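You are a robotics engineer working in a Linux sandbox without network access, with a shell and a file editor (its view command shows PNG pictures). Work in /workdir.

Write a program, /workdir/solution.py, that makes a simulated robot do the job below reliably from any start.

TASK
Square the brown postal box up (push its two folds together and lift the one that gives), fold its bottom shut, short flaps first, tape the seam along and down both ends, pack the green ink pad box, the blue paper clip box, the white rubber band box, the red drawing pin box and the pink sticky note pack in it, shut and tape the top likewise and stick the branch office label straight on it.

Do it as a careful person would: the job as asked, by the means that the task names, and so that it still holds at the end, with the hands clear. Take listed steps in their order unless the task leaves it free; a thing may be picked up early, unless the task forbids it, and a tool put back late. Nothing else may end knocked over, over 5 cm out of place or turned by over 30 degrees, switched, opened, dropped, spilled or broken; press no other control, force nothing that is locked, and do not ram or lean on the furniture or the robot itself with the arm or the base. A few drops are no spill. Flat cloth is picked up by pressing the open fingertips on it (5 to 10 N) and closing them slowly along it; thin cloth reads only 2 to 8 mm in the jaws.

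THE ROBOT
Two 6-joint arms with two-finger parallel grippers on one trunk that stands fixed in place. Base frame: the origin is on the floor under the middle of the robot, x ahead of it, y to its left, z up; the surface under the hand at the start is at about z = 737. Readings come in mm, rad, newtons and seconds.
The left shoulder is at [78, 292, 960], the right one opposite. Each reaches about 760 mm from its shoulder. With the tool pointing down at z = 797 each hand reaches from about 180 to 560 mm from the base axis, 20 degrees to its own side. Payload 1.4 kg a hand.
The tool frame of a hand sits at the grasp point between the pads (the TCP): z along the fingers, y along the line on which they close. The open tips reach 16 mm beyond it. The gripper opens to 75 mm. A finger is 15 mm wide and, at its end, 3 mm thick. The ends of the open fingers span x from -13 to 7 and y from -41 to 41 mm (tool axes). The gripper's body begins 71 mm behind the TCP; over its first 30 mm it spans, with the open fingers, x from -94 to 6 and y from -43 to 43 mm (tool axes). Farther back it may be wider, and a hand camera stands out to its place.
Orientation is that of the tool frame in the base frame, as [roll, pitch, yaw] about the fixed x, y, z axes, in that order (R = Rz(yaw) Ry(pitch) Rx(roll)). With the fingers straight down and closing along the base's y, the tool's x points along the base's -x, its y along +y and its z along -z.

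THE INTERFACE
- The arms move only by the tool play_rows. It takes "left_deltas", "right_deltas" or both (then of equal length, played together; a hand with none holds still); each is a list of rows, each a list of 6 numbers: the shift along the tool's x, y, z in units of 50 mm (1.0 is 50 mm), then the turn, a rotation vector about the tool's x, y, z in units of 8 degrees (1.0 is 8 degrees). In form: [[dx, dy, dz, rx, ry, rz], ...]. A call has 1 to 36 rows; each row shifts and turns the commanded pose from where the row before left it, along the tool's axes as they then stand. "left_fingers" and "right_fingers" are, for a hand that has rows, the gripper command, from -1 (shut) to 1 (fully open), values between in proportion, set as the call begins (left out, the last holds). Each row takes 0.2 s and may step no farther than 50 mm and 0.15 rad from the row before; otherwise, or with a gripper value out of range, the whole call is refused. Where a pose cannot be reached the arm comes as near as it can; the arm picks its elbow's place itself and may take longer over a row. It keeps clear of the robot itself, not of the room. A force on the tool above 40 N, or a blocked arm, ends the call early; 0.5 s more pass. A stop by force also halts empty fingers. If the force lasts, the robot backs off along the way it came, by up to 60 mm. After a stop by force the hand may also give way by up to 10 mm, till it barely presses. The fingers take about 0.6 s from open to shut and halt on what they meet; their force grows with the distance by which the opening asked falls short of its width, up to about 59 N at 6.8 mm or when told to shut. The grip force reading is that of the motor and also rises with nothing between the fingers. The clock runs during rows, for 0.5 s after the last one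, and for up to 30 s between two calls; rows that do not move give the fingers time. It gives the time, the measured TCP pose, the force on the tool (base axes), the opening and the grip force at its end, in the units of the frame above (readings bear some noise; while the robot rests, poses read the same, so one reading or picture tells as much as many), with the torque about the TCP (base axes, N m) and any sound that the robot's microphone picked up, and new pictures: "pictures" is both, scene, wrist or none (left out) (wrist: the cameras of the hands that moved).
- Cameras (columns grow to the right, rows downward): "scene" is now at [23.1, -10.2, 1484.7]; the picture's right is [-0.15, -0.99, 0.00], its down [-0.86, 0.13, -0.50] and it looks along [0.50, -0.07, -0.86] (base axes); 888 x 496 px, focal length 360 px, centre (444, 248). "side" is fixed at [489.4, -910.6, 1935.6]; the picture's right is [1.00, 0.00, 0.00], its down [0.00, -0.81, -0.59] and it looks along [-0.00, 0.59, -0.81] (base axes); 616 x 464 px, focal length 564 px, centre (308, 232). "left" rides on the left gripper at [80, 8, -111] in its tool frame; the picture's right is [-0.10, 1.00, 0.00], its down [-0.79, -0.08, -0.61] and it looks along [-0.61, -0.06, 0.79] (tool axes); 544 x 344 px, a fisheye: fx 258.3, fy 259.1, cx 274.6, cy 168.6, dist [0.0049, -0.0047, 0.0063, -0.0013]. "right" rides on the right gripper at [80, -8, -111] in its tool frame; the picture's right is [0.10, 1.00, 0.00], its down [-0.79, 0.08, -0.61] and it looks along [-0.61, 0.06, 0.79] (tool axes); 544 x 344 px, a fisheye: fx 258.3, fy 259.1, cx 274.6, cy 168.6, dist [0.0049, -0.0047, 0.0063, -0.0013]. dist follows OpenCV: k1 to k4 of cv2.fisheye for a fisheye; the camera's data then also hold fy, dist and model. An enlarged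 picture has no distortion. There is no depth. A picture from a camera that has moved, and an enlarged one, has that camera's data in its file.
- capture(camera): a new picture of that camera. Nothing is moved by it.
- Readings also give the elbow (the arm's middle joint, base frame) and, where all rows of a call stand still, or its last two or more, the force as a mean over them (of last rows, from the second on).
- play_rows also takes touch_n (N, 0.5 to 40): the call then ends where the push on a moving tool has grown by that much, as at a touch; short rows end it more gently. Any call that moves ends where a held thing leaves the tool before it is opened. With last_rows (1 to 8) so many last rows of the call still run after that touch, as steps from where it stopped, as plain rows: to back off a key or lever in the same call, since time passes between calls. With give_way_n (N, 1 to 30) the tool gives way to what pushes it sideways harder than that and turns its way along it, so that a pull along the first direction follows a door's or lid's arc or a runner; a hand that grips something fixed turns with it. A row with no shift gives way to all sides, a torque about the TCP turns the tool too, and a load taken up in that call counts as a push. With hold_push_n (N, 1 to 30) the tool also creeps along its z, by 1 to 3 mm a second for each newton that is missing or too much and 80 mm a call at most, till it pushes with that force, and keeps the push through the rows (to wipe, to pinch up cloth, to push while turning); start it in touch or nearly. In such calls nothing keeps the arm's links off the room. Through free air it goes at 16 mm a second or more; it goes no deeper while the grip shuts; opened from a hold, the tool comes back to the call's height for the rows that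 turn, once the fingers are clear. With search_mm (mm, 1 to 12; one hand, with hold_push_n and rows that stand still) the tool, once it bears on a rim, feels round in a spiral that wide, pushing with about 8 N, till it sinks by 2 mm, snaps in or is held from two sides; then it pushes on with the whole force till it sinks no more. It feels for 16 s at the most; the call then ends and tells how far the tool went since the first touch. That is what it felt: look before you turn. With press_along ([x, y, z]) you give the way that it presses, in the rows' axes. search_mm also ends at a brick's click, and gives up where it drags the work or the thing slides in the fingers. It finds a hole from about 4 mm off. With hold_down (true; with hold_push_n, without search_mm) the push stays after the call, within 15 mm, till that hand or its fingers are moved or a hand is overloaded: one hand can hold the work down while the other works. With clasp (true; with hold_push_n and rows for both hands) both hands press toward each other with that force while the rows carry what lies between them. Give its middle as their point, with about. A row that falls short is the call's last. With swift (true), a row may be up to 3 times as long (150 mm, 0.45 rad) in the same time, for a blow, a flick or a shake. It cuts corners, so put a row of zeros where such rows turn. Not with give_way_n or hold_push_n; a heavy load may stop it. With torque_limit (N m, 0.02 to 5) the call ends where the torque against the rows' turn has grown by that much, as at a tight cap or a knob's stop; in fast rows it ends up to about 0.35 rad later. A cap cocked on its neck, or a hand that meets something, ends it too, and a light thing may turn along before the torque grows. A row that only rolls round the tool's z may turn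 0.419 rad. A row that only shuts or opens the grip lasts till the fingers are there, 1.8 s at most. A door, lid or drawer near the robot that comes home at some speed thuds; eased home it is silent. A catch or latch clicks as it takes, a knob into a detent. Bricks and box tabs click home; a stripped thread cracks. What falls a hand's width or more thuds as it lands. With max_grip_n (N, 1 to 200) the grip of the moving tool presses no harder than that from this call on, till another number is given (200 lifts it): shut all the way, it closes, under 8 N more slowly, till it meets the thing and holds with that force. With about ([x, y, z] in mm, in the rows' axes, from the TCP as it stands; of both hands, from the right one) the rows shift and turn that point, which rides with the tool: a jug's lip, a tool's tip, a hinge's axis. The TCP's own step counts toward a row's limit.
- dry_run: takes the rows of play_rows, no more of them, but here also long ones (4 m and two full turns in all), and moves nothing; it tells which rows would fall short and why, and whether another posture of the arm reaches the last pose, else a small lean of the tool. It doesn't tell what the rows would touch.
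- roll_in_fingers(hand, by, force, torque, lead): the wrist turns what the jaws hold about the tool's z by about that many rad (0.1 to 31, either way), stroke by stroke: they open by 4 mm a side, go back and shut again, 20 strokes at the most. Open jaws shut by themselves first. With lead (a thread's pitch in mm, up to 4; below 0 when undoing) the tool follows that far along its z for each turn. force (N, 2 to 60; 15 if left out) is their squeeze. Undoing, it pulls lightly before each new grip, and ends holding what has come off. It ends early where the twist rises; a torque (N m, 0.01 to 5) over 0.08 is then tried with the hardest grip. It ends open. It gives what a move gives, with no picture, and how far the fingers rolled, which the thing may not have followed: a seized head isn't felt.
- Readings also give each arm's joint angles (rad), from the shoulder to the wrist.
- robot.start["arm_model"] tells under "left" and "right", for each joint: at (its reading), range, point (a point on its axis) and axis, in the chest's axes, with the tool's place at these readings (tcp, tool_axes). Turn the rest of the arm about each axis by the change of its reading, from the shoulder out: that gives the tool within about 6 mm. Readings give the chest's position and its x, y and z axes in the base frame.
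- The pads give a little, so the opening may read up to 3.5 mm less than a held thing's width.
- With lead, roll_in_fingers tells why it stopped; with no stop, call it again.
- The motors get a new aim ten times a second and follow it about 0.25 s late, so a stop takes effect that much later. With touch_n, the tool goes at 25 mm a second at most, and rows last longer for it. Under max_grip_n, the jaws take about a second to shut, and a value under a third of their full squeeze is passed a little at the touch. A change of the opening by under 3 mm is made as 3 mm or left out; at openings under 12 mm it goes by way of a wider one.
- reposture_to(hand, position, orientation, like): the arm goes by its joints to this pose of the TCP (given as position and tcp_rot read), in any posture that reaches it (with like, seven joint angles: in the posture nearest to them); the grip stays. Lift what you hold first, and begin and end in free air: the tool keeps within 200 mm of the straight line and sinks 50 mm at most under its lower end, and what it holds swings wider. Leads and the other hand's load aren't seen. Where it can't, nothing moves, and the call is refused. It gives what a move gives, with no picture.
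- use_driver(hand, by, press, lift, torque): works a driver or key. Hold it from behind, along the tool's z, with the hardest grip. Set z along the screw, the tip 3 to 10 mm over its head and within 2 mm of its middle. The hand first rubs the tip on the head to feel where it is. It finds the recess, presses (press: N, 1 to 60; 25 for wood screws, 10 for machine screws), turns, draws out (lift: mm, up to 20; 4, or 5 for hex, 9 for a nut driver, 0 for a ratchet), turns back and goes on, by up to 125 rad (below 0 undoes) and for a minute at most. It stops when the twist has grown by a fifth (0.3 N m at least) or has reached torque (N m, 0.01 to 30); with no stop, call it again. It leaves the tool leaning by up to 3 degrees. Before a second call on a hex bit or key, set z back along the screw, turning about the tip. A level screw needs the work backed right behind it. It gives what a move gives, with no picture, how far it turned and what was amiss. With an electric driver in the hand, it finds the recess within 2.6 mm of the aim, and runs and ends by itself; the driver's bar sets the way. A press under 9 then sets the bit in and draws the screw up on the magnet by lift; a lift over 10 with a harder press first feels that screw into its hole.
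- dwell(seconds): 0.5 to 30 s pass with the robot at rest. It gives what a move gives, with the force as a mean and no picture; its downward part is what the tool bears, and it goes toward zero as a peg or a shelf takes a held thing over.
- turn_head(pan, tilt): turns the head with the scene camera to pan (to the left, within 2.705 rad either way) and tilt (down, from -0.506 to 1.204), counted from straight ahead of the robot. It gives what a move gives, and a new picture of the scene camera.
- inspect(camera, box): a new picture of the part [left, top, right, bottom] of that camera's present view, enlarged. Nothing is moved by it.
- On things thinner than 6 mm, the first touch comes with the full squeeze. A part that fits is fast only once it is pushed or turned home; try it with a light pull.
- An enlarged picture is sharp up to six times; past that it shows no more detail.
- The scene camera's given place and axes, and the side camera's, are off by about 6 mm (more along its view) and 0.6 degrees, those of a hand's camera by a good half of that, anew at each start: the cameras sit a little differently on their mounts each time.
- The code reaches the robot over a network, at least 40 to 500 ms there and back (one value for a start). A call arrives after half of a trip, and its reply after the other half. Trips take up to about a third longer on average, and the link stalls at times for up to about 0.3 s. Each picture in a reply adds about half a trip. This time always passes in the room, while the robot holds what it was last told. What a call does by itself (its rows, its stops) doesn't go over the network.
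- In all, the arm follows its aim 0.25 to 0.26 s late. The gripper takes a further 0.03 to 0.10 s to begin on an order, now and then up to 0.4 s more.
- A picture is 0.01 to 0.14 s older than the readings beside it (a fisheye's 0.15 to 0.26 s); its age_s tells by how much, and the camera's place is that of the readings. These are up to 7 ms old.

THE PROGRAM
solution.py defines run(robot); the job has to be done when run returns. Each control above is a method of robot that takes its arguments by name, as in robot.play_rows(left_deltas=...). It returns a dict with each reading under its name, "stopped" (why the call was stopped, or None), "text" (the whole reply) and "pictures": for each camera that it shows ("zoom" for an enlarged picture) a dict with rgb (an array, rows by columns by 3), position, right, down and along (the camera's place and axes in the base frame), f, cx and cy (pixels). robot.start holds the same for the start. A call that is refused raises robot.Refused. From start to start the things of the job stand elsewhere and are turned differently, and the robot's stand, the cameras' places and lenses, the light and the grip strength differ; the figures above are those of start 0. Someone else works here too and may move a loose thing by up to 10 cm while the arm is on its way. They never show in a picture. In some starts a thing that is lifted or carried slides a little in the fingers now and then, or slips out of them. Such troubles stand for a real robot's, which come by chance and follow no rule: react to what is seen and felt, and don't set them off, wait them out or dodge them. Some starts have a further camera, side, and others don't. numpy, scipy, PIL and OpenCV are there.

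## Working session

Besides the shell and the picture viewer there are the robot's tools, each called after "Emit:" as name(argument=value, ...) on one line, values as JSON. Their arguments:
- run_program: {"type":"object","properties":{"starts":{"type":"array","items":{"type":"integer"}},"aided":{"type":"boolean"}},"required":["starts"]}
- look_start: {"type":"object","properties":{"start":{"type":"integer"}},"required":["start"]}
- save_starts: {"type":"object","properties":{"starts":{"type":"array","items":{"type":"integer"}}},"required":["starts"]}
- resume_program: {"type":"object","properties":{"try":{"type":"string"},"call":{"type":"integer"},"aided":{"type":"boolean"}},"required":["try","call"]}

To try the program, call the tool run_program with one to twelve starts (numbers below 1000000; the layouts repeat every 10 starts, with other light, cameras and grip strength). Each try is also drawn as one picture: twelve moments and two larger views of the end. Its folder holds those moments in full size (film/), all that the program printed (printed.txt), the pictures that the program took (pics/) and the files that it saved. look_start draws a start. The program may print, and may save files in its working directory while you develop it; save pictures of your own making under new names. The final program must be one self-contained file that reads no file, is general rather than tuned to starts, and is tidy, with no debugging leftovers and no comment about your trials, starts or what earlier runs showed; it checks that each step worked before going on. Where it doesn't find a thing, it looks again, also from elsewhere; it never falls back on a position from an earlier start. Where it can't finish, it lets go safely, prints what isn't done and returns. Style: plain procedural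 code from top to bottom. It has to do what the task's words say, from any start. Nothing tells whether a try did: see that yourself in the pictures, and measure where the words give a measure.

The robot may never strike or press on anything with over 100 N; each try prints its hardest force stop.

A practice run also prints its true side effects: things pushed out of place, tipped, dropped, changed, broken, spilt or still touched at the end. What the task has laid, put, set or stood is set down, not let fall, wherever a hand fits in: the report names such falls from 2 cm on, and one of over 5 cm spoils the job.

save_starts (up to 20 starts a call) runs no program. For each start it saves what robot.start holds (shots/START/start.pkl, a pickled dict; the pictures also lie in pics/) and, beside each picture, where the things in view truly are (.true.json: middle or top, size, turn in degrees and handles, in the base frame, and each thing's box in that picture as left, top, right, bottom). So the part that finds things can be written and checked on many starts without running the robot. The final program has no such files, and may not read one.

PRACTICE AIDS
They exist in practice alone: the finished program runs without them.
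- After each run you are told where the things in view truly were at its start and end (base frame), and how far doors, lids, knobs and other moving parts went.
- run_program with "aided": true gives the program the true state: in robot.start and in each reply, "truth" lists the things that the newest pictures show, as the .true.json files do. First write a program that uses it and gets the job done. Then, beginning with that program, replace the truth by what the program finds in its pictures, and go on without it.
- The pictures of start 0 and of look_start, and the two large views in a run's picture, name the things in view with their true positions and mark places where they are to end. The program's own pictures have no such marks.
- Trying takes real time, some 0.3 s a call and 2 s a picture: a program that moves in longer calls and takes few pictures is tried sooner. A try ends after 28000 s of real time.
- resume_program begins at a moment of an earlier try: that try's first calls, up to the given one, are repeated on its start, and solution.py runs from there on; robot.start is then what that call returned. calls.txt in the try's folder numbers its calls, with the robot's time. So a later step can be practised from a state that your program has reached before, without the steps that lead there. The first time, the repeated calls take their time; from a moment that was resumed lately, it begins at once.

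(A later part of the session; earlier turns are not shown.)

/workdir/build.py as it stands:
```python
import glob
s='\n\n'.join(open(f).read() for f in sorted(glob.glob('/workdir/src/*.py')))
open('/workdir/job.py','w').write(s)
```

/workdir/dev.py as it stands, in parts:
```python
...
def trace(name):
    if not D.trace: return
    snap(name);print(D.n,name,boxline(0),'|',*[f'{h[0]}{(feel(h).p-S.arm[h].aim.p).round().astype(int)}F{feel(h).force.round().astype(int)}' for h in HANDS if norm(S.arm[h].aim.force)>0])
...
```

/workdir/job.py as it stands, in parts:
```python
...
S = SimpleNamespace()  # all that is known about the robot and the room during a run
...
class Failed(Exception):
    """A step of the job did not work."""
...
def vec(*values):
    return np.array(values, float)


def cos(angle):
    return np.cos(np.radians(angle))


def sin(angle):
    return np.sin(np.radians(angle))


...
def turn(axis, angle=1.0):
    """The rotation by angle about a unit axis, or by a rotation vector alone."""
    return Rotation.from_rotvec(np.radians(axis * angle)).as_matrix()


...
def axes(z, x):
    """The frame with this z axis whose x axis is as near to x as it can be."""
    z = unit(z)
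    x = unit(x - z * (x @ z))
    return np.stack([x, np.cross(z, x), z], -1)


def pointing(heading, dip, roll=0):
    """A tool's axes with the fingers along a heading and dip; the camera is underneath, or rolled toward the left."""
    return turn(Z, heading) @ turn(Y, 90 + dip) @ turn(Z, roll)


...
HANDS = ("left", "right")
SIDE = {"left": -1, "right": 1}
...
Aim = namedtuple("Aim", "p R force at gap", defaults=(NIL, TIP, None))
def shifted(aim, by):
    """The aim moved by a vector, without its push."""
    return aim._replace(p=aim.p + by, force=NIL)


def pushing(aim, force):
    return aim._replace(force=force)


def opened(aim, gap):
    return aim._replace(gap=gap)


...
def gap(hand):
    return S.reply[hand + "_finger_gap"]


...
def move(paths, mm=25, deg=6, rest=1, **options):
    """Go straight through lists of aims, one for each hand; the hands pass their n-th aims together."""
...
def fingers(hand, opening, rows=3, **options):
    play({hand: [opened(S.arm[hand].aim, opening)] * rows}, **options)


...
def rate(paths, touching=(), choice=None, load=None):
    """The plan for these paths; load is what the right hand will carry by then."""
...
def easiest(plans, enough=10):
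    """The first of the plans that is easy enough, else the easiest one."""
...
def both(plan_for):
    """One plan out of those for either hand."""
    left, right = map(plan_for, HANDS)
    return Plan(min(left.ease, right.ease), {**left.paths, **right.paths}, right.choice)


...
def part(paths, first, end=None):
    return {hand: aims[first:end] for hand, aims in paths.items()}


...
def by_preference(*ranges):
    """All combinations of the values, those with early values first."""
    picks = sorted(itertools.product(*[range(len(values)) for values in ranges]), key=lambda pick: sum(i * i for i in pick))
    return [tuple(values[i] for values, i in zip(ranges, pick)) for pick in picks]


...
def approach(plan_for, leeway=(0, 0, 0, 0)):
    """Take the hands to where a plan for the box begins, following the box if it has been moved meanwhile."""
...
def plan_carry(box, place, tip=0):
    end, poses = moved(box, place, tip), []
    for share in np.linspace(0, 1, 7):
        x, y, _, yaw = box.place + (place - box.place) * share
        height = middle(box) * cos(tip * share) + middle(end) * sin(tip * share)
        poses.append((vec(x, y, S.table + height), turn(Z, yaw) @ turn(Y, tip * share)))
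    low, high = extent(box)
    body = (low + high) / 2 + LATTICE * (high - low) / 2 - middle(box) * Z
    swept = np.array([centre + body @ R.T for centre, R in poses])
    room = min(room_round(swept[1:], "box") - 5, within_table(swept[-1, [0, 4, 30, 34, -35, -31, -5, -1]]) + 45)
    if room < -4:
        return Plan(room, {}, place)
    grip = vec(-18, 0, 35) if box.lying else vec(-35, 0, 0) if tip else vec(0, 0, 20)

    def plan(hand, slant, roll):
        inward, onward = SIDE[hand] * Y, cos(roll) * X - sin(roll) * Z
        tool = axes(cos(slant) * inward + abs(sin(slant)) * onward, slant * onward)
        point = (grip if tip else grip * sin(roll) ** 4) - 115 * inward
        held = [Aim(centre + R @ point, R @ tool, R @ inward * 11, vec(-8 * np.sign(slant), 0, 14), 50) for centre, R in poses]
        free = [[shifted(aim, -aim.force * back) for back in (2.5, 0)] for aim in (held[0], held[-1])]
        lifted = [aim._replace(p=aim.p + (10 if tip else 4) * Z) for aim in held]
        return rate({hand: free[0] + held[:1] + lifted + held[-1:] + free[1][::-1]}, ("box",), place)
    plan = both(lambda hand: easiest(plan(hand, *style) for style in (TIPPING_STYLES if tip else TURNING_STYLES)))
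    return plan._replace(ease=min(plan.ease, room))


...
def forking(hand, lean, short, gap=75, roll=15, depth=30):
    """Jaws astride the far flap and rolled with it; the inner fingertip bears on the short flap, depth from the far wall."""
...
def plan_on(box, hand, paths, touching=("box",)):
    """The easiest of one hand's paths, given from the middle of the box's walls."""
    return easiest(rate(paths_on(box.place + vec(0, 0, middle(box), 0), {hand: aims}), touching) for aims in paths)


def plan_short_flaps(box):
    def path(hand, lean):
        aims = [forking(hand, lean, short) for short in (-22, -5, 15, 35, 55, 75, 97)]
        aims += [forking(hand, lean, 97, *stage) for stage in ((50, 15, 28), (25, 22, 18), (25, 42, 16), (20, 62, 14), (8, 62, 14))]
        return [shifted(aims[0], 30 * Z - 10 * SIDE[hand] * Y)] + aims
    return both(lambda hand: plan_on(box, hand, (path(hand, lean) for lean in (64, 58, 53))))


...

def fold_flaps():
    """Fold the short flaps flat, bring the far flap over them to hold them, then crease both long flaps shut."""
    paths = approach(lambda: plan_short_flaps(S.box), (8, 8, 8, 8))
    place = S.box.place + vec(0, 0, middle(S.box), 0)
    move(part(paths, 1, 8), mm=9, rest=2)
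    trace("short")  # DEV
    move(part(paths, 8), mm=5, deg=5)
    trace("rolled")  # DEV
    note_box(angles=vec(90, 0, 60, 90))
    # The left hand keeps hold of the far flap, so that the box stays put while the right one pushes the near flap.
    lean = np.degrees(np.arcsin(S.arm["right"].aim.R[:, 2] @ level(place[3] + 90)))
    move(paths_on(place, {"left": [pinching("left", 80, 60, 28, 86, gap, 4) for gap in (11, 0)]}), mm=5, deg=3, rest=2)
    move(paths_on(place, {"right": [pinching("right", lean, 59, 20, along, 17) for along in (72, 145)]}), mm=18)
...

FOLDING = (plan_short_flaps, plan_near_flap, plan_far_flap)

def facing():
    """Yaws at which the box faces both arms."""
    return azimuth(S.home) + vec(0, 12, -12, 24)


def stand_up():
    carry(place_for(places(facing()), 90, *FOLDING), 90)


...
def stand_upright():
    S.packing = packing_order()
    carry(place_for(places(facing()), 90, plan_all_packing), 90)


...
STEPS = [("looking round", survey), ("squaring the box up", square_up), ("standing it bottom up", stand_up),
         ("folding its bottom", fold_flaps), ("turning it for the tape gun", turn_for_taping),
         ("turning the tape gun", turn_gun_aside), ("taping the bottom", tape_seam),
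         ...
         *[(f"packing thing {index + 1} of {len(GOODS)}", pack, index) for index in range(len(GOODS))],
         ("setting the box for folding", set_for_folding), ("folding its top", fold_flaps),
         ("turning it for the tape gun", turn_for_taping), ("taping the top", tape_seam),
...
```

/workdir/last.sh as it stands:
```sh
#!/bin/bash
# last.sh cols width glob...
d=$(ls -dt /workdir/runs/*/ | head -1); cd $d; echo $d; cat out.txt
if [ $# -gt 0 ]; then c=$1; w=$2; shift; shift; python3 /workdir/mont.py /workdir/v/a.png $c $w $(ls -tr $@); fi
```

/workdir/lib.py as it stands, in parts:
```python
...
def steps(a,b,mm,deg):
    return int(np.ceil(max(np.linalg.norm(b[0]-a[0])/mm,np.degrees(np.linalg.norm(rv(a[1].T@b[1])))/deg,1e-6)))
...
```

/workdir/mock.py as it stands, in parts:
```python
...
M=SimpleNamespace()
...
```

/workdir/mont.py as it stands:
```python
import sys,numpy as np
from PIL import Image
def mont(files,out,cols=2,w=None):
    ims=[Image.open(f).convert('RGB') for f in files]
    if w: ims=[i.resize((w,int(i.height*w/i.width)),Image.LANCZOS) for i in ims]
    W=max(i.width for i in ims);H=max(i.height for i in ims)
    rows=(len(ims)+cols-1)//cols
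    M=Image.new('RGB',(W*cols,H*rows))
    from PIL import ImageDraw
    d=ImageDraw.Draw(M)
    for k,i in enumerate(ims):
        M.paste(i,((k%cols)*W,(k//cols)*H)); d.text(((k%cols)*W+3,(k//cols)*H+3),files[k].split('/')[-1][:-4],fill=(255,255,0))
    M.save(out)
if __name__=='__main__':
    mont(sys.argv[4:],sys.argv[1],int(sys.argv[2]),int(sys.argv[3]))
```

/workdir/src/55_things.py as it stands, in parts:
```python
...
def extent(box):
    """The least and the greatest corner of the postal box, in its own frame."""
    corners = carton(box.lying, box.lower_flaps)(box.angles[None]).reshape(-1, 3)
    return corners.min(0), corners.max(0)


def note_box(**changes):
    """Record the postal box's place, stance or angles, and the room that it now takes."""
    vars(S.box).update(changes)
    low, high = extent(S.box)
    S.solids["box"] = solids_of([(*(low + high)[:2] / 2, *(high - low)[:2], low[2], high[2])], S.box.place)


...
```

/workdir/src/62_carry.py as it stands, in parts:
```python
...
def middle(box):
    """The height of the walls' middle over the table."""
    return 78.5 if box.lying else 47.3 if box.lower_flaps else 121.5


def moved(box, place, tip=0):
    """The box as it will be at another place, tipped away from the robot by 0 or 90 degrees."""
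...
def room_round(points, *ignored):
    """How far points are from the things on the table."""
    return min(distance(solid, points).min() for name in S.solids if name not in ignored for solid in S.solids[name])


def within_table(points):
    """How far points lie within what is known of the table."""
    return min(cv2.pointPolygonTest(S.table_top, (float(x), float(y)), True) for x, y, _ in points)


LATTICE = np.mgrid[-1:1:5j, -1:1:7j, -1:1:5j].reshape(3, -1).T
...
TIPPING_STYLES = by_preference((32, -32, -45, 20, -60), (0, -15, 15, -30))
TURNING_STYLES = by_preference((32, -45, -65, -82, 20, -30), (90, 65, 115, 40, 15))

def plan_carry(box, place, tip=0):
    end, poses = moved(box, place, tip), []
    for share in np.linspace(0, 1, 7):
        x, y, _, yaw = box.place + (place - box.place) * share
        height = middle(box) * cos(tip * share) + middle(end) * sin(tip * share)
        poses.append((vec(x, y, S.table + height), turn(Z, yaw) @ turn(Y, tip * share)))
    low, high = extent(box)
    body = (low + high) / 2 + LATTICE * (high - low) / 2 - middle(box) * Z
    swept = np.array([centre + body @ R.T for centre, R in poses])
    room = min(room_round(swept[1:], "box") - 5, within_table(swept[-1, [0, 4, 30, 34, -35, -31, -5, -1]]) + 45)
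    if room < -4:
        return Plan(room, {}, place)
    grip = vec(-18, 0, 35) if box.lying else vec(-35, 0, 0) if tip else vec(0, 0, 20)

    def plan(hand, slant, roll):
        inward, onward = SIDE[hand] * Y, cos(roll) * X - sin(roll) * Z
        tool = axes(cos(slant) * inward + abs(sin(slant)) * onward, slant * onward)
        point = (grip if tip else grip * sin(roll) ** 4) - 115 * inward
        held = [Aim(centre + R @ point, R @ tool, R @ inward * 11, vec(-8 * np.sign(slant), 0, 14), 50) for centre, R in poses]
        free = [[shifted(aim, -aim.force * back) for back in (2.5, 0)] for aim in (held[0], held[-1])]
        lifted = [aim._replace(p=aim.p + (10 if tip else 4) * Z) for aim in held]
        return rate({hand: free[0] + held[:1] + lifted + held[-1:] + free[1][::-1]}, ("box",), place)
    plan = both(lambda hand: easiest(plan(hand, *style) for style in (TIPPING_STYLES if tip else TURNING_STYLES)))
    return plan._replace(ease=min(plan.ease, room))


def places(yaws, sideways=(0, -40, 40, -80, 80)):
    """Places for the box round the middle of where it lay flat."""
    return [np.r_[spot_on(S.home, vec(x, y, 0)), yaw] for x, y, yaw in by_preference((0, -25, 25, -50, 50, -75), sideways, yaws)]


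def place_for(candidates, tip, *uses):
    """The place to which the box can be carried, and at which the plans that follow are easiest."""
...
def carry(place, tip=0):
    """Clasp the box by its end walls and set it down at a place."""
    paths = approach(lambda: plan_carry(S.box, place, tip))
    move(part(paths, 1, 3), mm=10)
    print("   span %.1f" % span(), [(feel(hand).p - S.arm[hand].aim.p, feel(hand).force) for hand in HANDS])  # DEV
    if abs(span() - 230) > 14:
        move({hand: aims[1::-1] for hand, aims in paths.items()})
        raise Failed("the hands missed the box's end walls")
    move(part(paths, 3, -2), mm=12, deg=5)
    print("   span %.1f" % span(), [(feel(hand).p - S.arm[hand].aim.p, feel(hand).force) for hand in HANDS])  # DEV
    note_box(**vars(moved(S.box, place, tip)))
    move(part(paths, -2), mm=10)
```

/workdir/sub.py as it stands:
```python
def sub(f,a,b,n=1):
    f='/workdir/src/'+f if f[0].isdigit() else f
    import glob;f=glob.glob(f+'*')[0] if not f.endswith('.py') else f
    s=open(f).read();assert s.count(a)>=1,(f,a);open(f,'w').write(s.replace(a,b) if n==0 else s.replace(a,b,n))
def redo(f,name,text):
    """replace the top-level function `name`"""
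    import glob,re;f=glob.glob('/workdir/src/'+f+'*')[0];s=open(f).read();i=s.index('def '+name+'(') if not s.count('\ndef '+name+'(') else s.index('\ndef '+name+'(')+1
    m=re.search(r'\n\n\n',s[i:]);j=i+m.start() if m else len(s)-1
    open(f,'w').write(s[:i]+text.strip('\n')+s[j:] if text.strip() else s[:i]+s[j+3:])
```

View /workdir/v/a.png

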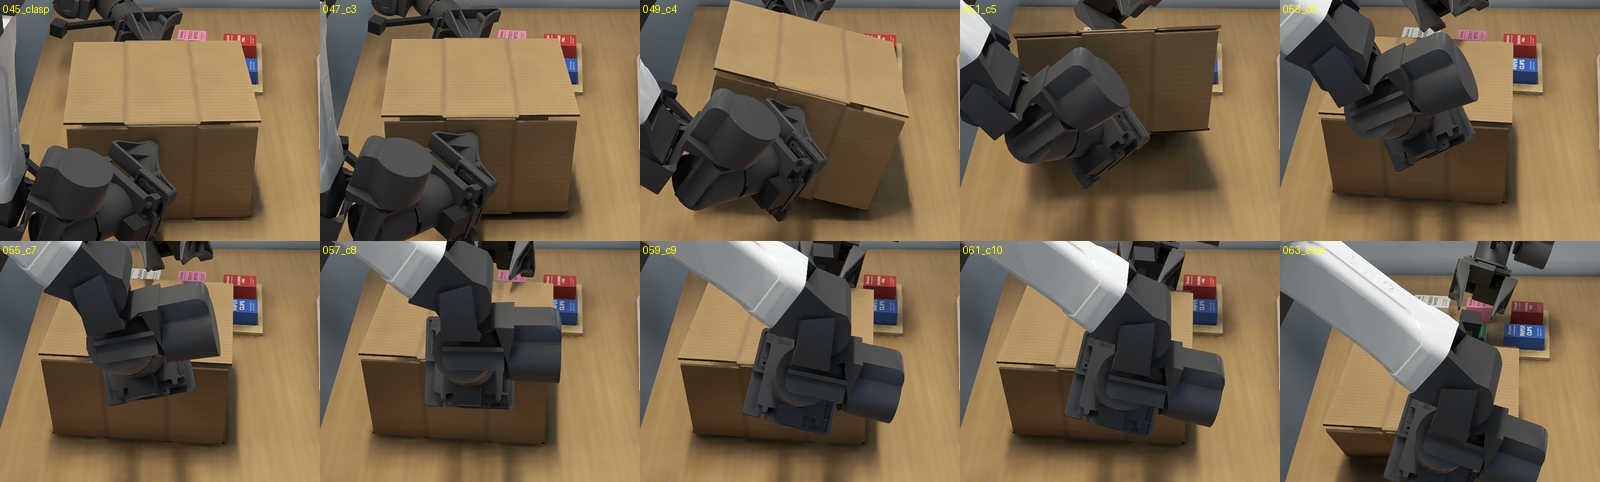

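```bash
cd /workdir && python3 - <<'EOF'
from sub import *
sub('62',"R @ inward * 11,","R @ inward * 6.5,")
sub('62',"for back in (2.5, 0)]","for back in (4, 0)]")
sub('62',"vec(-18, 0, 35) if","vec(-18, 0, 28) if")
EOF
python3 build.py
```

```text
(no output)
```

Emit:
resume_program(try="043_start6", call=39, aided=true)

```text
start 6: the program ran to its end; ended at 118 s after 24 calls; force stops 0; side effects: post carton back is still touched; picture: runs/046_start6/film.png
truly, at the start (base frame, mm): brown postal box middle [453.0, 29.0, 744.0], turned -87.0 degrees; green ink pad box middle [482.0, 236.0, 761.0], turned 87.0 degrees; brown postal box inside top [413.0, 27.0, 820.0], turned -87.0 degrees; blue paper clip box middle [592.0, 231.0, 763.0], turned 87.0 degrees; white rubber band box middle [418.0, 329.0, 765.0], turned 87.0 degrees; red drawing pin box middle [600.0, 320.0, 764.0], turned 87.0 degrees; pink sticky note pack middle [512.0, 324.0, 766.0], turned 87.0 degrees; branch office label middle [492.0, -503.0, 817.0], turned -90.0 degrees; brown postal box back bottom flap middle [377.0, -125.0, 753.0], turned to 0.0 degrees (shut 90.0, open 0.0); brown postal box right bottom flap middle [383.0, -160.0, 746.0], turned to -0.0 degrees (shut 90.0, open 0.0); goods board middle [506.0, 280.0, 746.0], turned 87.0 degrees; brown postal box front bottom flap middle [369.0, 25.0, 744.0], turned to 0.0 degrees (shut 90.0, open 0.0); brown postal box left bottom flap middle [371.0, 60.0, 750.0], turned to 0.0 degrees (shut 90.0, open 0.0); brown postal box back wall middle [461.0, -120.0, 753.0], turned to 178.0 degrees (shut 90.0, open 0.0); brown postal box right wall middle [463.0, -156.0, 746.0], turned to 2.0 degrees (shut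 90.0, open 0.0); brown postal box left wall middle [451.0, 64.0, 750.0], turned to 2.0 degrees (shut 90.0, open 0.0)
truly, at the end (base frame, mm): brown postal box middle [460.0, -57.0, 744.0], turned -90.0 degrees; green ink pad box middle [482.0, 236.0, 761.0], turned 87.0 degrees; blue paper clip box middle [592.0, 231.0, 763.0], turned 87.0 degrees; white rubber band box middle [418.0, 329.0, 765.0], turned 87.0 degrees; red drawing pin box middle [600.0, 320.0, 764.0], turned 87.0 degrees; pink sticky note pack middle [512.0, 324.0, 766.0], turned 87.0 degrees; branch office label middle [492.0, -503.0, 817.0], turned -90.0 degrees; brown postal box back wall middle [461.0, -149.0, 865.0], turned to 128.1 degrees (shut 90.0, open 0.0); brown postal box right wall middle [461.0, -215.0, 803.0], turned to 51.9 degrees (shut 90.0, open 0.0); brown postal box back top flap middle [545.0, -149.0, 865.0], turned to 0.1 degrees (shut 90.0, open 0.0); brown postal box back bottom flap middle [377.0, -150.0, 865.0], turned to 0.1 degrees (shut 90.0, open 0.0); brown postal box right top flap middle [541.0, -214.0, 803.0], turned to 0.0 degrees (shut 90.0, open 0.0); brown postal box right bottom flap middle [381.0, -215.0, 803.0], turned to -0.0 degrees (shut 90.0, open 0.0); brown postal box left top flap middle [539.0, 9.0, 806.0], turned to -0.0 degrees (shut 90.0, open 0.0); brown postal box left wall middle [459.0, 8.0, 806.0], turned to 51.9 degrees (shut 90.0, open 0.0); brown postal box left bottom flap middle [380.0, 8.0, 806.0], turned to 0.0 degrees (shut 90.0, open 0.0)
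truly, parts that move: brown postal box back bottom flap turns from 90 (shut) to 0 (open) degrees: 0 at the start, 0 to 0.1 on the way, 0.1 at the end; brown postal box right bottom flap turns from 90 (shut) to 0 (open) degrees: -0 at the start, -0 to -0 on the way, -0 at the end; brown postal box front bottom flap turns from 90 (shut) to 0 (open) degrees: 0 at the start, 0 to 0.2 on the way, 0.2 at the end; brown postal box left bottom flap turns from 90 (shut) to 0 (open) degrees: 0 at the start, 0 to 0 on the way, 0 at the end; brown postal box back wall turns from 90 (shut) to 0 (open) degrees: 178 at the start, 68.9 to 178 on the way, 128.1 at the end; brown postal box right wall turns from 90 (shut) to 0 (open) degrees: 2 at the start, 2 to 111.1 on the way, 51.9 at the end; brown postal box left wall turns from 90 (shut) to 0 (open) degrees: 2 at the start, 2 to 111.1 on the way, 51.9 at the end; brown postal box back top flap turns from 90 (shut) to 0 (open) degrees: 0 at the start, 0 to 0.1 on the way, 0.1 at the end
```

```bash
cd /workdir && ./last.sh 5 320 '0*.png'
```

```text
/workdir/runs/046_start6/
resumed /workdir/runs/043_start6/state_02_40_t86.1.pkl
== 2 standing it bottom up call 39 t 86.1
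   ease -0
   ease -0
   box [464 -42   5  83   0   0   0] moved [-3 -2  0] q 0.23 42    true [4.2 2.5 2.6] yaw+0.2 w=82
   ease -1
{'left': [[-0.82, -0.53, 0.22], [-0.26, -0.0, -0.97], [0.51, -0.85, -0.14]], 'right': [[-0.68, 0.71, 0.18], [0.26, 0.0, 0.97], [0.68, 0.71, -0.18]]}
45 clasp [ 7.4 -0.1  2.7] yaw+0.6 w=89 | l[-1 -2 -7]F[ 0 -5  1] r[0 0 2]F[-1  7 -1]
47 c3 [ 4.5 -1.3  6.2] yaw+0.6 TILT2 w=91 | l[ -4  -1 -10]F[ 0 -6  1] r[-2  1 -2]F[-1  6 -1]
228.56983020841218
49 c4 [ -1.5 -19.9  27.9] yaw-6.1 TILT15 w=107 | l[ 2 -1  4]F[-1 -5 -1] r[-5 11  3]F[-3  1 -1]
217.3186016038066
51 c5 [ -3.7 -28.9  33. ] yaw-6.9 TILT18 w=111 | l[-6 -7  2]F[-1 -2 -1] r[-9 17 12]F[-2  0 -1]
205.79787906145592
53 c6 [ -4.7 -14.7   2.6] yaw-4.0 w=82 | l[ -8 -13   8]F[-1 -1  0] r[-11  22  10]F[-1 -2  0]
195.37214919408186
55 c7 [ -4.7 -14.9   2.6] yaw-4.1 w=82 | l[ -8 -15   7]F[-1  0  0] r[-7 21 12]F[-1 -1  0]
193.8955645065807
57 c8 [ -4.7 -14.9   2.6] yaw-4.1 w=82 | l[ -7 -16   6]F[-1  0  0] r[-5 22 13]F[-1 -1  0]
192.39558328058672
59 c9 [ -4.7 -14.7   2.6] yaw-4.1 w=80 | l[ -5 -16   7]F[-1  0  1] r[ 2 23 26]F[ 0 -1 -1]
192.35629480094656
61 c10 [ -3.3 -14.8   3.2] yaw-4.0 w=81 | l[ -8 -15   7]F[-1 -1  0] r[ 5 26 38]F[ 0 -1 -3]
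190.81828841915512
63 end [  8.4 -10.8 -39.8] yaw+6.2 w=51 |
== end call 62 t 117.7
```

```bash
cd /workdir && python3 - <<'EOF'
from sub import *
redo('62','plan_carry','''def sweep(box, place, tip):
    """The box's poses on its way to a place, and the room that it has on this way."""
    end, poses = moved(box, place, tip), []
    for share in np.linspace(0, 1, 7):
        x, y, _, yaw = box.place + (place - box.place) * share
        height = middle(box) * cos(tip * share) + middle(end) * sin(tip * share)
        poses.append((vec(x, y, S.table + height), turn(Z, yaw) @ turn(Y, tip * share)))
    low, high = extent(box)
    body = (low + high) / 2 + LATTICE * (high - low) / 2 - middle(box) * Z
    swept = np.array([centre + body @ R.T for centre, R in poses])
    return poses, min(room_round(swept[1:], "box") - 5, within_table(swept[-1, [0, 4, 30, 34, -35, -31, -5, -1]]) + 45)


def plan_raising(box, place):
    """One hand pinches the upper flap that points at the robot, and stands the box on its far end."""
    poses, room = sweep(box, place, 90)

    def plan(hand, heading, dip, along):
        point = vec(-88, -SIDE[hand] * along - 150 * cos(box.angles[0]), 150 * sin(box.angles[0]) - 73)
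        tool = pointing(SIDE[hand] * heading, 0, -90 * SIDE[hand])
        held = [Aim(centre + R @ point, R @ turn(Y, max(dip - 15 * i, 0)) @ tool, gap=0) for i, (centre, R) in enumerate(poses)]
        free = [[opened(shifted(aim, -back * aim.R[:, 2]), 34) for back in (65, 0)] for aim in (held[0], held[-1])]
        lifted = [shifted(aim, 8 * Z) for aim in held[1:]]
        return rate({hand: free[0] + held[:1] + lifted + [pushing(held[-1], -1.5 * Z)] + free[1][::-1]}, ("box",), hand)
    styles = by_preference((25, 40, 10, 52), (0, 10, 20), (0, 40), HANDS[::-1])
    plan = easiest(plan(style[-1], *style[:-1]) for style in styles if room > -4)
    return plan._replace(ease=min(plan.ease, room))


def plan_carry(box, place, tip=0):
    """Both hands clasp the box by its end walls."""
    if box.lying:
        return plan_raising(box, place)
    poses, room = sweep(box, place, tip)

    def plan(hand, slant, roll):
        inward, onward = SIDE[hand] * Y, cos(roll) * X - sin(roll) * Z
        tool = axes(cos(slant) * inward + abs(sin(slant)) * onward, slant * onward)
        point = (vec(-25, 0, 0) if tip else vec(0, 0, 20) * sin(roll) ** 4) - 115 * inward
        held = [Aim(centre + R @ point, R @ tool, R @ inward * 8, vec(-8 * np.sign(slant), 0, 14), 50) for centre, R in poses]
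        free = [[shifted(aim, -aim.force * back) for back in (3.5, 0)] for aim in (held[0], held[-1])]
        lifted = [aim._replace(p=aim.p + (10 if tip else 3) * Z) for aim in held]
        return rate({hand: free[0] + held[:1] + lifted + held[-1:] + free[1][::-1]}, ("box",), place)
    styles = TIPPING_STYLES if tip else TURNING_STYLES
    plan = both(lambda hand: easiest(plan(hand, *style) for style in styles if room > -4))
    return plan._replace(ease=min(plan.ease, room))
''')
open('src/62_carry.py','a').write('''

def raise_box(place):
    """Stand the lying box on its far end at a place."""
    paths = approach(lambda: plan_raising(S.box, place))
    hand, = paths
    move(part(paths, 1, 2), mm=15)
    fingers(hand, 0, rows=5, max_grip_n=25)
    print("   gap", gap(hand))  # DEV
    held = 1 < gap(hand) < 9
    if held:
        move(part(paths, 3, -2), mm=14, deg=5)
        print("   gap", gap(hand))  # DEV
        held = 1 < gap(hand) < 9
        note_box(**vars(moved(S.box, place, 90)))
    trace("raised")  # DEV
    fingers(hand, 34)
    move({hand: [shifted(S.arm[hand].aim, -65 * S.arm[hand].aim.R[:, 2])]})
    if not held:
        raise Failed("the flap slipped out of the fingers")
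''')
sub('90',"    carry(place_for(places(facing()), 90, *FOLDING), 90)","    raise_box(place_for(places(facing()), 90, *FOLDING))")
sub('90',"    carry(place_for(places(facing()), 90, plan_all_packing), 90)","    raise_box(place_for(places(facing()), 90, plan_all_packing))")
sub('62',"    note_box(**vars(moved(S.box, place, tip)))\n    move(part(paths, -2), mm=10)","    note_box(**vars(moved(S.box, place, tip)))\n    trace(\"carried\")  # DEV\n    move(part(paths, -2), mm=10)")
EOF
cat > exp.py <<'EOF'
from dev import *
def setup(steps):
    return steps[:5]
EOF
python3 build.py; sed -n '/^def carton/,/^def extent/p' src/55_things.py; cat mock.py; time python3 mock.py 6 | tail -30
```

```text
def carton(lying, lower_flaps):
    """The postal box's shape, long side along y. Its values: the walls' angle, then the near, far and short upper flaps'."""
    def faces(values):
        shear, near, far, short = values.T[..., None]
        first = vec(-75, 110, 0) + 0 * shear
        slant = 150 * (sin(shear) * X - cos(shear) * Y)
        corners = [first, first - 220 * Y, first - 220 * Y + slant, first + slant]
        quads = []
        for a, b, rim, upper_flap in zip(corners, corners[1:] + corners[:1], (45.5, 41.5) * 2, (near, short, far, short)):
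            run = unit(b - a)
            inward = np.cross(Z, run)
            a, b = a - 2.5 * inward, b - 2.5 * inward
            quads.append((a - rim * Z, b - rim * Z, b + rim * Z, a + rim * Z))
            for up, angle in ((Z, upper_flap), (-Z, lower_flaps)):
                flap = 76 * (cos(angle) * up + sin(angle) * inward)
                hinge = a + rim * up + 2.5 * run, b + rim * up - 2.5 * run
                quads.append((*hinge, hinge[1] + flap, hinge[0] + flap))
        quads = np.array(quads).transpose(2, 0, 1, 3)
        return quads @ turn(Y, 90) + 78.5 * Z if lying else quads + (47.3 if lower_flaps else 121.5) * Z
    return faces


def spot_on(place, point):
    """A point of a thing's own frame in the base frame; a place is x, y, z and yaw."""
    return place[:3] + point @ turn(Z, place[3]).T


def aim_on(place, aim):
    """An aim of a thing's own frame in the base frame."""
    R = turn(Z, place[3])
    return aim._replace(p=place[:3] + R @ aim.p, R=R @ aim.R, force=R @ aim.force)


def paths_on(place, paths):
    return {hand: [aim_on(place, aim) for aim in aims] for hand, aims in paths.items()}


def solids_of(blocks, place):
    return [Solid(spot_on(place, vec(x, y, (bottom + top) / 2)), turn(Z, place[3]), vec(length, width, top - bottom) / 2)
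            for x, y, length, width, bottom, top in blocks]


def note(thing, place):
    S.place[thing.name], S.solids[thing.name] = place, solids_of(thing.blocks, place)


def extent(box):
"""kinematic mock of the whole job on the true layouts: python3 mock.py [-v] layouts..."""
from off import *
import json,io
V='-v' in sys.argv
def truth(n):
    T={}
    for m in(n,n+10):
        for f in glob.glob(f'/workdir/shots/{m}/pics/*.true.json'):
            j=json.load(open(f))
            for t in (j if isinstance(j,list) else j['things']): T.setdefault(t['name'].replace('brown postal box ',''),t)
    return T
LAY={0:(417,-60,-99,359,-502,-75),1:(568,119,-65,605,-331,-74),2:(469,143,-76,580,-300,-52),3:(478,71,-102,406,-366,-100),4:(556,168,-80,691,-254,-83),5:(402,53,-83,471,-401,-57),6:(457,-46,-87,492,-503,-90),7:(441,-59,-105,344,-509,-75),8:(458,-89,-111,320,-496,-99),9:(481,-118,-94,451,-566,-80)}
M=SimpleNamespace()
def why(covers):
    r={'arms':between(*covers['left'],*covers['right']).min()}
    for h,(c,ra) in covers.items():
        r[h[0]+'self']=between(c[:,:10],ra[:10],c[:,14:],ra[14:]).min()
        for n in S.solids:
            k=slice(4,23) if n=='box' or n in M.touch else slice(4,None)
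            for so in S.solids[n]:
                if n=='box' and M.nobox: continue
                r[h[0]+':'+n[:6]]=min(r.get(h[0]+':'+n[:6],99),(distance(so,c[:,k])-ra[k]).min())
    return r
def play(paths,**o):
    M.rows+=max(map(len,paths.values()))+3.5;M.calls+=1;cov={}
    for h in HANDS:
        a=paths.get(h,[S.arm[h].aim]);q,m=joints_for(h,a);cov[h]=cover(h,q,[x.gap for x in a])
        i=m.argmin();j=np.minimum(q[i]-JOINT_MIN,JOINT_MAX-q[i]);k=h[0]+(f'q{j.argmin()+1}' if j.min()<=m[i] else 'reach');M.r[k]=min(M.r.get(k,99),m[i])
        S.arm[h].q,S.arm[h].aim=q[-1],a[-1]
        if a[-1].gap is not None: M.was[h]=S.arm[h].gap or M.was[h];S.arm[h].gap=a[-1].gap
    for k,v in why(cov).items(): M.r[k]=min(M.r.get(k,99),v)
job.play=play;job.settle=lambda *a,**k:None;job.feel=lambda h,at=None:S.arm[h].aim;job.close_up=lambda *a:None
job.look_from=lambda g:(job.travel(g),[])[1];job.fit_box=lambda v,l,*a:(l[0]>50 and note_box(angles=vec(90,0,0,0)),True)[1];job.find=lambda t,*a,**k:S.place[t.name]
job.gap=lambda h:21.8 if h=='right' else M.was[h]-20
for name in ('check_flaps','check_tape','check_packed','check_label','check_grip'): setattr(job,name,lambda *a,**k:None)
def setup(n):
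    T=truth(n);vars(S).clear();S.table=T['goods board']['centre'][2]-4;S.place={};L=LAY[n];M.was={h:75 for h in HANDS}
    S.solids={"robot": solids_of([(-32, 0, 400, 780, 0, 795), (0, 0, 100, 100, 0, 1500)], np.zeros(4))}
    S.arm={h:SimpleNamespace(error=USUAL_ERROR,load=None,gap=75,heading=np.zeros(6),q=vec(*SURVEY[-1])) for h in HANDS}
    for h in HANDS: p=posture(h,S.arm[h].q);S.arm[h].aim=Aim(p.p,p.R,at=NIL)
    for g in GOODS: t=T[g.name];job.note(g,vec(*t['centre'][:2],S.table+8,wrap(t['yaw']+90,180)))
    G={0:(357,-327,-9),1:(577,-171,13),4:(603,-110,15),6:(447,-336,2),8:(382,-359,-10),9:(448,-388,-5)}.get(n,(*spot_on(vec(*L[:2],0,L[2]+90),vec(0,-280,0))[:2],L[2]+90));t=T.get('red tape gun',dict(centre=G,yaw=G[2]));job.note(GUN,vec(*t['centre'][:2],S.table,t['yaw']));job.note(LABEL,vec(*L[3:5],S.table,L[5]+90))
    c=vec(*L[:2],S.table,L[2]+90);S.box=SimpleNamespace(place=np.r_[spot_on(c,75*Y),c[3]],lying=True,lower_flaps=0,angles=vec(2,0,0,0));note_box();note_homes()
    g=np.array([S.place[x.name] for x in GOODS]);S.solids['wall']=solids_of([(0,410,2000,400,-500,1000)],g.mean(0))
    S.solids['card']=solids_of([(300,0,200,460,0,100),(340,0,200,460,0,200),(380,0,200,460,0,290)],c)
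if __name__=='__main__':
  for n in [int(a) for a in sys.argv[1:] if a!='-v'] or range(10):
    setup(n);M.rows=M.calls=0;print('L',n,S.home.round());t0=time.time()
    for i,(name,fn,*a) in list(enumerate(STEPS))[1:]:
        M.r={};M.touch=[GUN.name] if 'gun' in fn.__name__ or 'tape' in fn.__name__ else [];M.nobox=any(k in fn.__name__ for k in('pack','fold_','square','stand','lay','turn_f','turn_b','tape'));t=time.time();err=''
        try:
            with contextlib.redirect_stdout(io.StringIO()) as o: fn(*a)
        except Failed as e: err='FAILED '+str(e)[:30]+' @'+','.join(f.name for f in traceback.extract_tb(e.__traceback__)[2:-1])+' '+' '.join(l.strip() for l in o.getvalue().split('\n') if 'ease' in l)
        low={k:int(v) for k,v in M.r.items() if v<4}
        if V or low or err: print(f'  {i} {fn.__name__} {(S.box.place-S.home)[[0,1,3]].round().astype(int)} {time.time()-t:.0f}s',low or '',err)
        if err: break
    print(f'  sim {M.rows*.2:.0f}s calls {M.calls} cpu {time.time()-t0:.0f}s')
L 6 [457. -46. 742.   3.]Traceback (most recent call last):
  File "/workdir/mock.py", line 52, in <module>
    with contextlib.redirect_stdout(io.StringIO()) as o: fn(*a)
                                                         ~~^^^^
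  File "/workdir/job.py", line 1166, in square_up
    fold_past_square(paths)
    ~~~~~~~~~~~~~~~~^^^^^^^
  File "/workdir/job.py", line 1147, in fold_past_square
    trace("35")  # DEV
    ~~~~~^^^^^^
  File "/workdir/dev.py", line 69, in trace
    snap(name);print(D.n,name,boxline(0),'|',*[f'{h[0]}{(feel(h).p-S.arm[h].aim.p).round().astype(int)}F{feel(h).force.round().astype(int)}' for h in HANDS if norm(S.arm[h].aim.force)>0])
    ~~~~^^^^^^
  File "/workdir/dev.py", line 64, in snap
    pics=D.first;cam=cam or('side' if 'side' in pics else 'scene');point=S.box.place[:3]+(middle(S.box)+25)*Z if point is None else point
         ^^^^^^^
AttributeError: 'types.SimpleNamespace' object has no attribute 'first'

real	0m0.364s
user	0m0.512s
sys	0m0.051s
```

```bash
cd /workdir && python3 - <<'EOF'
from sub import *
sub('55',"""        first = vec(-75, 110, 0) + 0 * shear
        slant = 150 * (sin(shear) * X - cos(shear) * Y)
""","""        slant = 150 * (sin(shear) * X - cos(shear) * Y)
        first = 110 * Y - (75 * X + 0 * slant if lying else slant / 2)
""")
sub('64',"for short in (-22, -5,","for short in (-26, -5,")
s=open('mock.py').read()
s=s.replace("job.gap=lambda h:21.8 if h=='right' else M.was[h]-20","D.trace=False;job.gap=lambda h:3 if M.was[h]==34 else 21.8 if h=='right' else M.was[h]-20")
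open('mock.py','w').write(s)
EOF
python3 build.py; time python3 mock.py 6 | tail -30
```

```text
L 6 [457. -46. 742.   3.]
  1 square_up [ 0 -7  0] 0s {'r:tape g': 0} 
  10 pack [-54  77  15] 0s {'l:pink s': -19} 
  11 pack [-54  77  15] 0s {'l:red dr': -15} 
  12 pack [-54  77  15] 0s {'l:blue p': -14} 
  13 pack [-54  77  15] 0s {'l:green ': -13} 
  14 pack [-54  77  15] 0s {'l:white ': -17} 
  15 set_for_folding [ 0  0 -9] 1s {'l:box': -25} 
  16 fold_flaps [ 0  0 -9] 1s {'lq5': 3} 
  sim 554s calls 202 cpu 19s
real	0m19.585s
user	0m19.266s
sys	0m0.516s
```

Emit:
resume_program(try="043_start6", call=39, aided=true)

```text
start 6: the program ran to its end; ended at 123 s after 15 calls; force stops 0; side effects: post carton left bottom is still touched; post carton back bottom is still touched; post carton right bottom is still touched; picture: runs/047_start6/film.png
truly, at the start (base frame, mm): brown postal box middle [453.0, 29.0, 744.0], turned -87.0 degrees; green ink pad box middle [482.0, 236.0, 761.0], turned 87.0 degrees; brown postal box inside top [413.0, 27.0, 820.0], turned -87.0 degrees; blue paper clip box middle [592.0, 231.0, 763.0], turned 87.0 degrees; white rubber band box middle [418.0, 329.0, 765.0], turned 87.0 degrees; red drawing pin box middle [600.0, 320.0, 764.0], turned 87.0 degrees; pink sticky note pack middle [512.0, 324.0, 766.0], turned 87.0 degrees; branch office label middle [492.0, -503.0, 817.0], turned -90.0 degrees; brown postal box back bottom flap middle [377.0, -125.0, 753.0], turned to 0.0 degrees (shut 90.0, open 0.0); brown postal box right bottom flap middle [383.0, -160.0, 746.0], turned to -0.0 degrees (shut 90.0, open 0.0); goods board middle [506.0, 280.0, 746.0], turned 87.0 degrees; brown postal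 box front bottom flap middle [369.0, 25.0, 744.0], turned to 0.0 degrees (shut 90.0, open 0.0); brown postal box left bottom flap middle [371.0, 60.0, 750.0], turned to 0.0 degrees (shut 90.0, open 0.0); brown postal box back wall middle [461.0, -120.0, 753.0], turned to 178.0 degrees (shut 90.0, open 0.0); brown postal box right wall middle [463.0, -156.0, 746.0], turned to 2.0 degrees (shut 90.0, open 0.0); brown postal box left wall middle [451.0, 64.0, 750.0], turned to 2.0 degrees (shut 90.0, open 0.0)
truly, at the end (base frame, mm): brown postal box middle [348.0, 81.0, 864.0], turned -61.0 degrees; brown postal box inside top [414.0, 118.0, 905.0], turned -61.0 degrees; blue paper clip box middle [592.0, 231.0, 763.0], turned 87.0 degrees; red drawing pin box middle [600.0, 320.0, 764.0], turned 87.0 degrees; pink sticky note pack middle [512.0, 324.0, 766.0], turned 87.0 degrees; branch office label middle [492.0, -503.0, 817.0], turned -90.0 degrees; brown postal box right wall middle [463.0, -60.0, 863.0], turned to 24.1 degrees (shut 90.0, open 0.0); brown postal box right bottom flap middle [462.0, -61.0, 943.0], turned to 0.0 degrees (shut 90.0, open 0.0); brown postal box back wall middle [472.0, -6.0, 864.0], turned to 155.9 degrees (shut 90.0, open 0.0); brown postal box back bottom flap middle [470.0, -7.0, 948.0], turned to 1.4 degrees (shut 90.0, open 0.0); brown postal box right top flap middle [464.0, -59.0, 783.0], turned to -0.0 degrees (shut 90.0, open 0.0); brown postal box left wall middle [357.0, 135.0, 865.0], turned to 24.1 degrees (shut 90.0, open 0.0); brown postal box back top flap middle [473.0, -5.0, 780.0], turned to -0.3 degrees (shut 90.0, open 0.0); brown postal box left bottom flap middle [355.0, 133.0, 945.0], turned to 1.7 degrees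 (shut 90.0, open 0.0); brown postal box left top flap middle [358.0, 136.0, 785.0], turned to 0.0 degrees (shut 90.0, open 0.0); brown postal box front bottom flap middle [346.0, 80.0, 948.0], turned to -1.2 degrees (shut 90.0, open 0.0)
truly, parts that move: brown postal box back bottom flap turns from 90 (shut) to 0 (open) degrees: 0 at the start, -13.9 to 1.4 on the way, 1.4 at the end; brown postal box right bottom flap turns from 90 (shut) to 0 (open) degrees: -0 at the start, -0 to 0.6 on the way, 0 at the end; brown postal box front bottom flap turns from 90 (shut) to 0 (open) degrees: 0 at the start, -1.2 to 0.2 on the way, -1.2 at the end; brown postal box left bottom flap turns from 90 (shut) to 0 (open) degrees: 0 at the start, 0 to 1.7 on the way, 1.7 at the end; brown postal box back wall turns from 90 (shut) to 0 (open) degrees: 178 at the start, 97.4 to 178 on the way, 155.9 at the end; brown postal box right wall turns from 90 (shut) to 0 (open) degrees: 2 at the start, 2 to 82.6 on the way, 24.1 at the end; brown postal box left wall turns from 90 (shut) to 0 (open) degrees: 2 at the start, 2 to 82.6 on the way, 24.1 at the end; brown postal box back top flap turns from 90 (shut) to 0 (open) degrees: 0 at the start, -0.3 to 0 on the way, -0.3 at the end
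```

```bash
cd /workdir && ./last.sh 5 320 '0*.png'
```

```text
/workdir/runs/047_start6/
resumed /workdir/runs/043_start6/state_02_40_t86.1.pkl
== 2 standing it bottom up call 39 t 86.1
   box [465 -43   4  83   0   0   0] moved [-2 -3  0] q 0.30 41    true [3.8 3.5 2.7] yaw+0.6 w=82
   gap 3.2
   gap 2.9
46 raised [ 9.8 16.3  4.5] yaw+1.0 w=78 | l[3 2 3]F[-1  0 -2]
== 3 folding its bottom call 48 t 108.1
   box [430  -6   7  79   0   1   0] moved [5 1 1] q 0.34 50    true [ 5.4 16.6  2.5] yaw+0.1 w=78
53 short [-17.5  96.1   7.2] yaw+28.7 TILT4 w=36 | l[-17  12 -40]F[0 2 1] r[-11 -14 -35]F[ 0 -1  1]
54 STOPPED stopped in row 4 (right hand): the held thing left the tool; the commanded pose is now the measured one
54 122.8   File "/workdir/job.py", line 1380, in fold_flaps
    move(part(paths, 8), mm=5, deg=5)
    ~~~~^^^^^^^^^^^^^^^^^^^^^^^^^^^^^
  File "/workdir/job.py", line 304, in move
    play({hand: aims + aims[-1:] * rest for hand, aims in call.items()}, **options)
    ~~~~^^^^^^^^^^^^^^^^^^^^^^^^^^^^^^^^^^^^^^^^^^^^^^^^^^^^^^^^^^^^^^^^^^^^^^^^^^^
  File "/workdir/job.py", line 289, in play
    raise Failed("the move was stopped: " + str(S.reply["stopped"]))
job.Failed: the move was stopped: stopped in row 4 (right hand): the held thing left the tool; the commanded pose is now the measured one
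```

View /workdir/v/a.png

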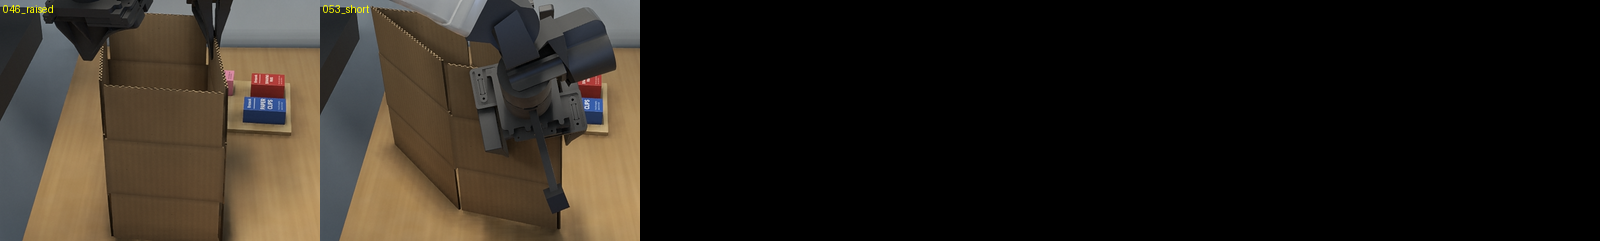

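```bash
cd /workdir && python3 - <<'EOF'
from sub import *
redo('64','plan_short_flaps','''def plan_creasing(box):
    def path(hand, lean):
        aims = [forking(hand, lean, short, 75, 0, 116) for short in (-30, -5, 5, 15, 35, 55, 75, 92)]
        return aims + [shifted(aim, 12 * Z) for aim in aims[5::-2]]
    return both(lambda hand: plan_on(box, hand, (path(hand, lean) for lean in (64, 58, 53))))


def plan_short_flaps(box):
    def path(hand, lean):
        aims = [shifted(forking(hand, lean, short), 8 * Z) for short in (-26, 15)] + [forking(hand, lean, short) for short in (55, 75, 97)]
        return aims + [forking(hand, lean, 97, *stage) for stage in ((50, 15, 28), (25, 22, 18), (25, 42, 16), (20, 62, 14), (8, 62, 14))]
    return both(lambda hand: plan_on(box, hand, (path(hand, lean) for lean in (64, 58, 53))))
''')
sub('64','''def fold_flaps():''','''def crease_short_flaps():
    """Fold both short flaps at once with open jaws, which also presses the box square."""
    paths = approach(lambda: plan_creasing(S.box), (12, 8, 8, 8))
    move(part(paths, 1, 3), mm=7)
    trace("touch")  # DEV
    move(part(paths, 3, 8), mm=7, rest=2)
    trace("creased")  # DEV
    move(part(paths, 8), mm=14)
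    note_box(angles=vec(88, 0, 0, 45))


def fold_flaps():''')
sub('64','''plan_short_flaps(S.box), (8, 8, 8, 8))''','''plan_short_flaps(S.box), (8, 8, 8, 45))''')
sub('64','''move(part(paths, 1, 8), mm=9, rest=2)''','''move(part(paths, 1, 5), mm=9, rest=2)''')
sub('64','''    move(part(paths, 8), mm=5, deg=5)''','''    move(part(paths, 5), mm=5, deg=5)''')
sub('90','FOLDING = (plan_short_flaps,','FOLDING = (plan_short_flaps, plan_creasing,')
sub('90','("folding its bottom", fold_flaps)','("creasing its short bottom flaps", crease_short_flaps), ("folding its bottom", fold_flaps)')
sub('90','("folding its top", fold_flaps)','("creasing its short top flaps", crease_short_flaps), ("folding its top", fold_flaps)')
EOF
sed -i 's/steps\[:5\]/steps[:8]/' exp.py; python3 build.py
```

```text
(no output)
```

Emit:
resume_program(try="047_start6", call=48, aided=true)

```text
start 6: the program ran to its end; ended at 147 s after 16 calls; force stops 0; side effects: none; picture: runs/048_start6/film.png
truly, at the start (base frame, mm): brown postal box middle [453.0, 29.0, 744.0], turned -87.0 degrees; green ink pad box middle [482.0, 236.0, 761.0], turned 87.0 degrees; brown postal box inside top [413.0, 27.0, 820.0], turned -87.0 degrees; blue paper clip box middle [592.0, 231.0, 763.0], turned 87.0 degrees; white rubber band box middle [418.0, 329.0, 765.0], turned 87.0 degrees; red drawing pin box middle [600.0, 320.0, 764.0], turned 87.0 degrees; pink sticky note pack middle [512.0, 324.0, 766.0], turned 87.0 degrees; branch office label middle [492.0, -503.0, 817.0], turned -90.0 degrees; brown postal box back bottom flap middle [377.0, -125.0, 753.0], turned to 0.0 degrees (shut 90.0, open 0.0); brown postal box right bottom flap middle [383.0, -160.0, 746.0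], turned to -0.0 degrees (shut 90.0, open 0.0); goods board middle [506.0, 280.0, 746.0], turned 87.0 degrees; brown postal box front bottom flap middle [369.0, 25.0, 744.0], turned to 0.0 degrees (shut 90.0, open 0.0); brown postal box left bottom flap middle [371.0, 60.0, 750.0], turned to 0.0 degrees (shut 90.0, open 0.0); brown postal box back wall middle [461.0, -120.0, 753.0], turned to 178.0 degrees (shut 90.0, open 0.0); brown postal box right wall middle [463.0, -156.0, 746.0], turned to 2.0 degrees (shut 90.0, open 0.0); brown postal box left wall middle [451.0, 64.0, 750.0], turned to 2.0 degrees (shut 90.0, open 0.0)
truly, at the end (base frame, mm): brown postal box middle [395.0, -81.0, 744.0], turned 32.0 degrees; green ink pad box middle [482.0, 236.0, 761.0], turned 87.0 degrees; blue paper clip box middle [592.0, 231.0, 763.0], turned 87.0 degrees; white rubber band box middle [418.0, 329.0, 765.0], turned 87.0 degrees; red drawing pin box middle [600.0, 320.0, 764.0], turned 87.0 degrees; pink sticky note pack middle [512.0, 324.0, 766.0], turned 87.0 degrees; branch office label middle [492.0, -503.0, 817.0], turned -90.0 degrees; brown postal box back top flap middle [404.0, 24.0, 884.0], turned to -0.8 degrees (shut 90.0, open 0.0); brown postal box left top flap middle [285.0, -55.0, 814.0], turned to 0.1 degrees (shut 90.0, open 0.0); brown postal box left wall middle [327.0, -123.0, 814.0], turned to 65.0 degrees (shut 90.0, open 0.0); brown postal box back wall middle [448.0, -47.0, 883.0], turned to 115.0 degrees (shut 90.0, open 0.0); brown postal box left bottom flap middle [369.0, -191.0, 815.0], turned to -0.9 degrees (shut 90.0, open 0.0); brown postal box right top flap middle [474.0, 63.0, 813.0], turned to 0.5 degrees (shut 90.0, open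 0.0); brown postal box back bottom flap middle [493.0, -119.0, 884.0], turned to -0.8 degrees (shut 90.0, open 0.0); brown postal box front top flap middle [350.0, -10.0, 744.0], turned to 0.8 degrees (shut 90.0, open 0.0); brown postal box right wall middle [516.0, -5.0, 813.0], turned to 65.0 degrees (shut 90.0, open 0.0)
truly, parts that move: brown postal box back bottom flap turns from 90 (shut) to 0 (open) degrees: 0 at the start, -13.9 to 1.2 on the way, -0.8 at the end; brown postal box right bottom flap turns from 90 (shut) to 0 (open) degrees: -0 at the start, -0 to 4 on the way, 0.1 at the end; brown postal box front bottom flap turns from 90 (shut) to 0 (open) degrees: 0 at the start, -1.8 to 1.1 on the way, 1.1 at the end; brown postal box left bottom flap turns from 90 (shut) to 0 (open) degrees: 0 at the start, -0.9 to 6.4 on the way, -0.9 at the end; brown postal box back wall turns from 90 (shut) to 0 (open) degrees: 178 at the start, 97.4 to 178 on the way, 115 at the end; brown postal box right wall turns from 90 (shut) to 0 (open) degrees: 2 at the start, 2 to 82.6 on the way, 65 at the end; brown postal box left wall turns from 90 (shut) to 0 (open) degrees: 2 at the start, 2 to 82.6 on the way, 65 at the end; brown postal box left top flap turns from 90 (shut) to 0 (open) degrees: 0 at the start, 0 to 0.1 on the way, 0.1 at the end
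```

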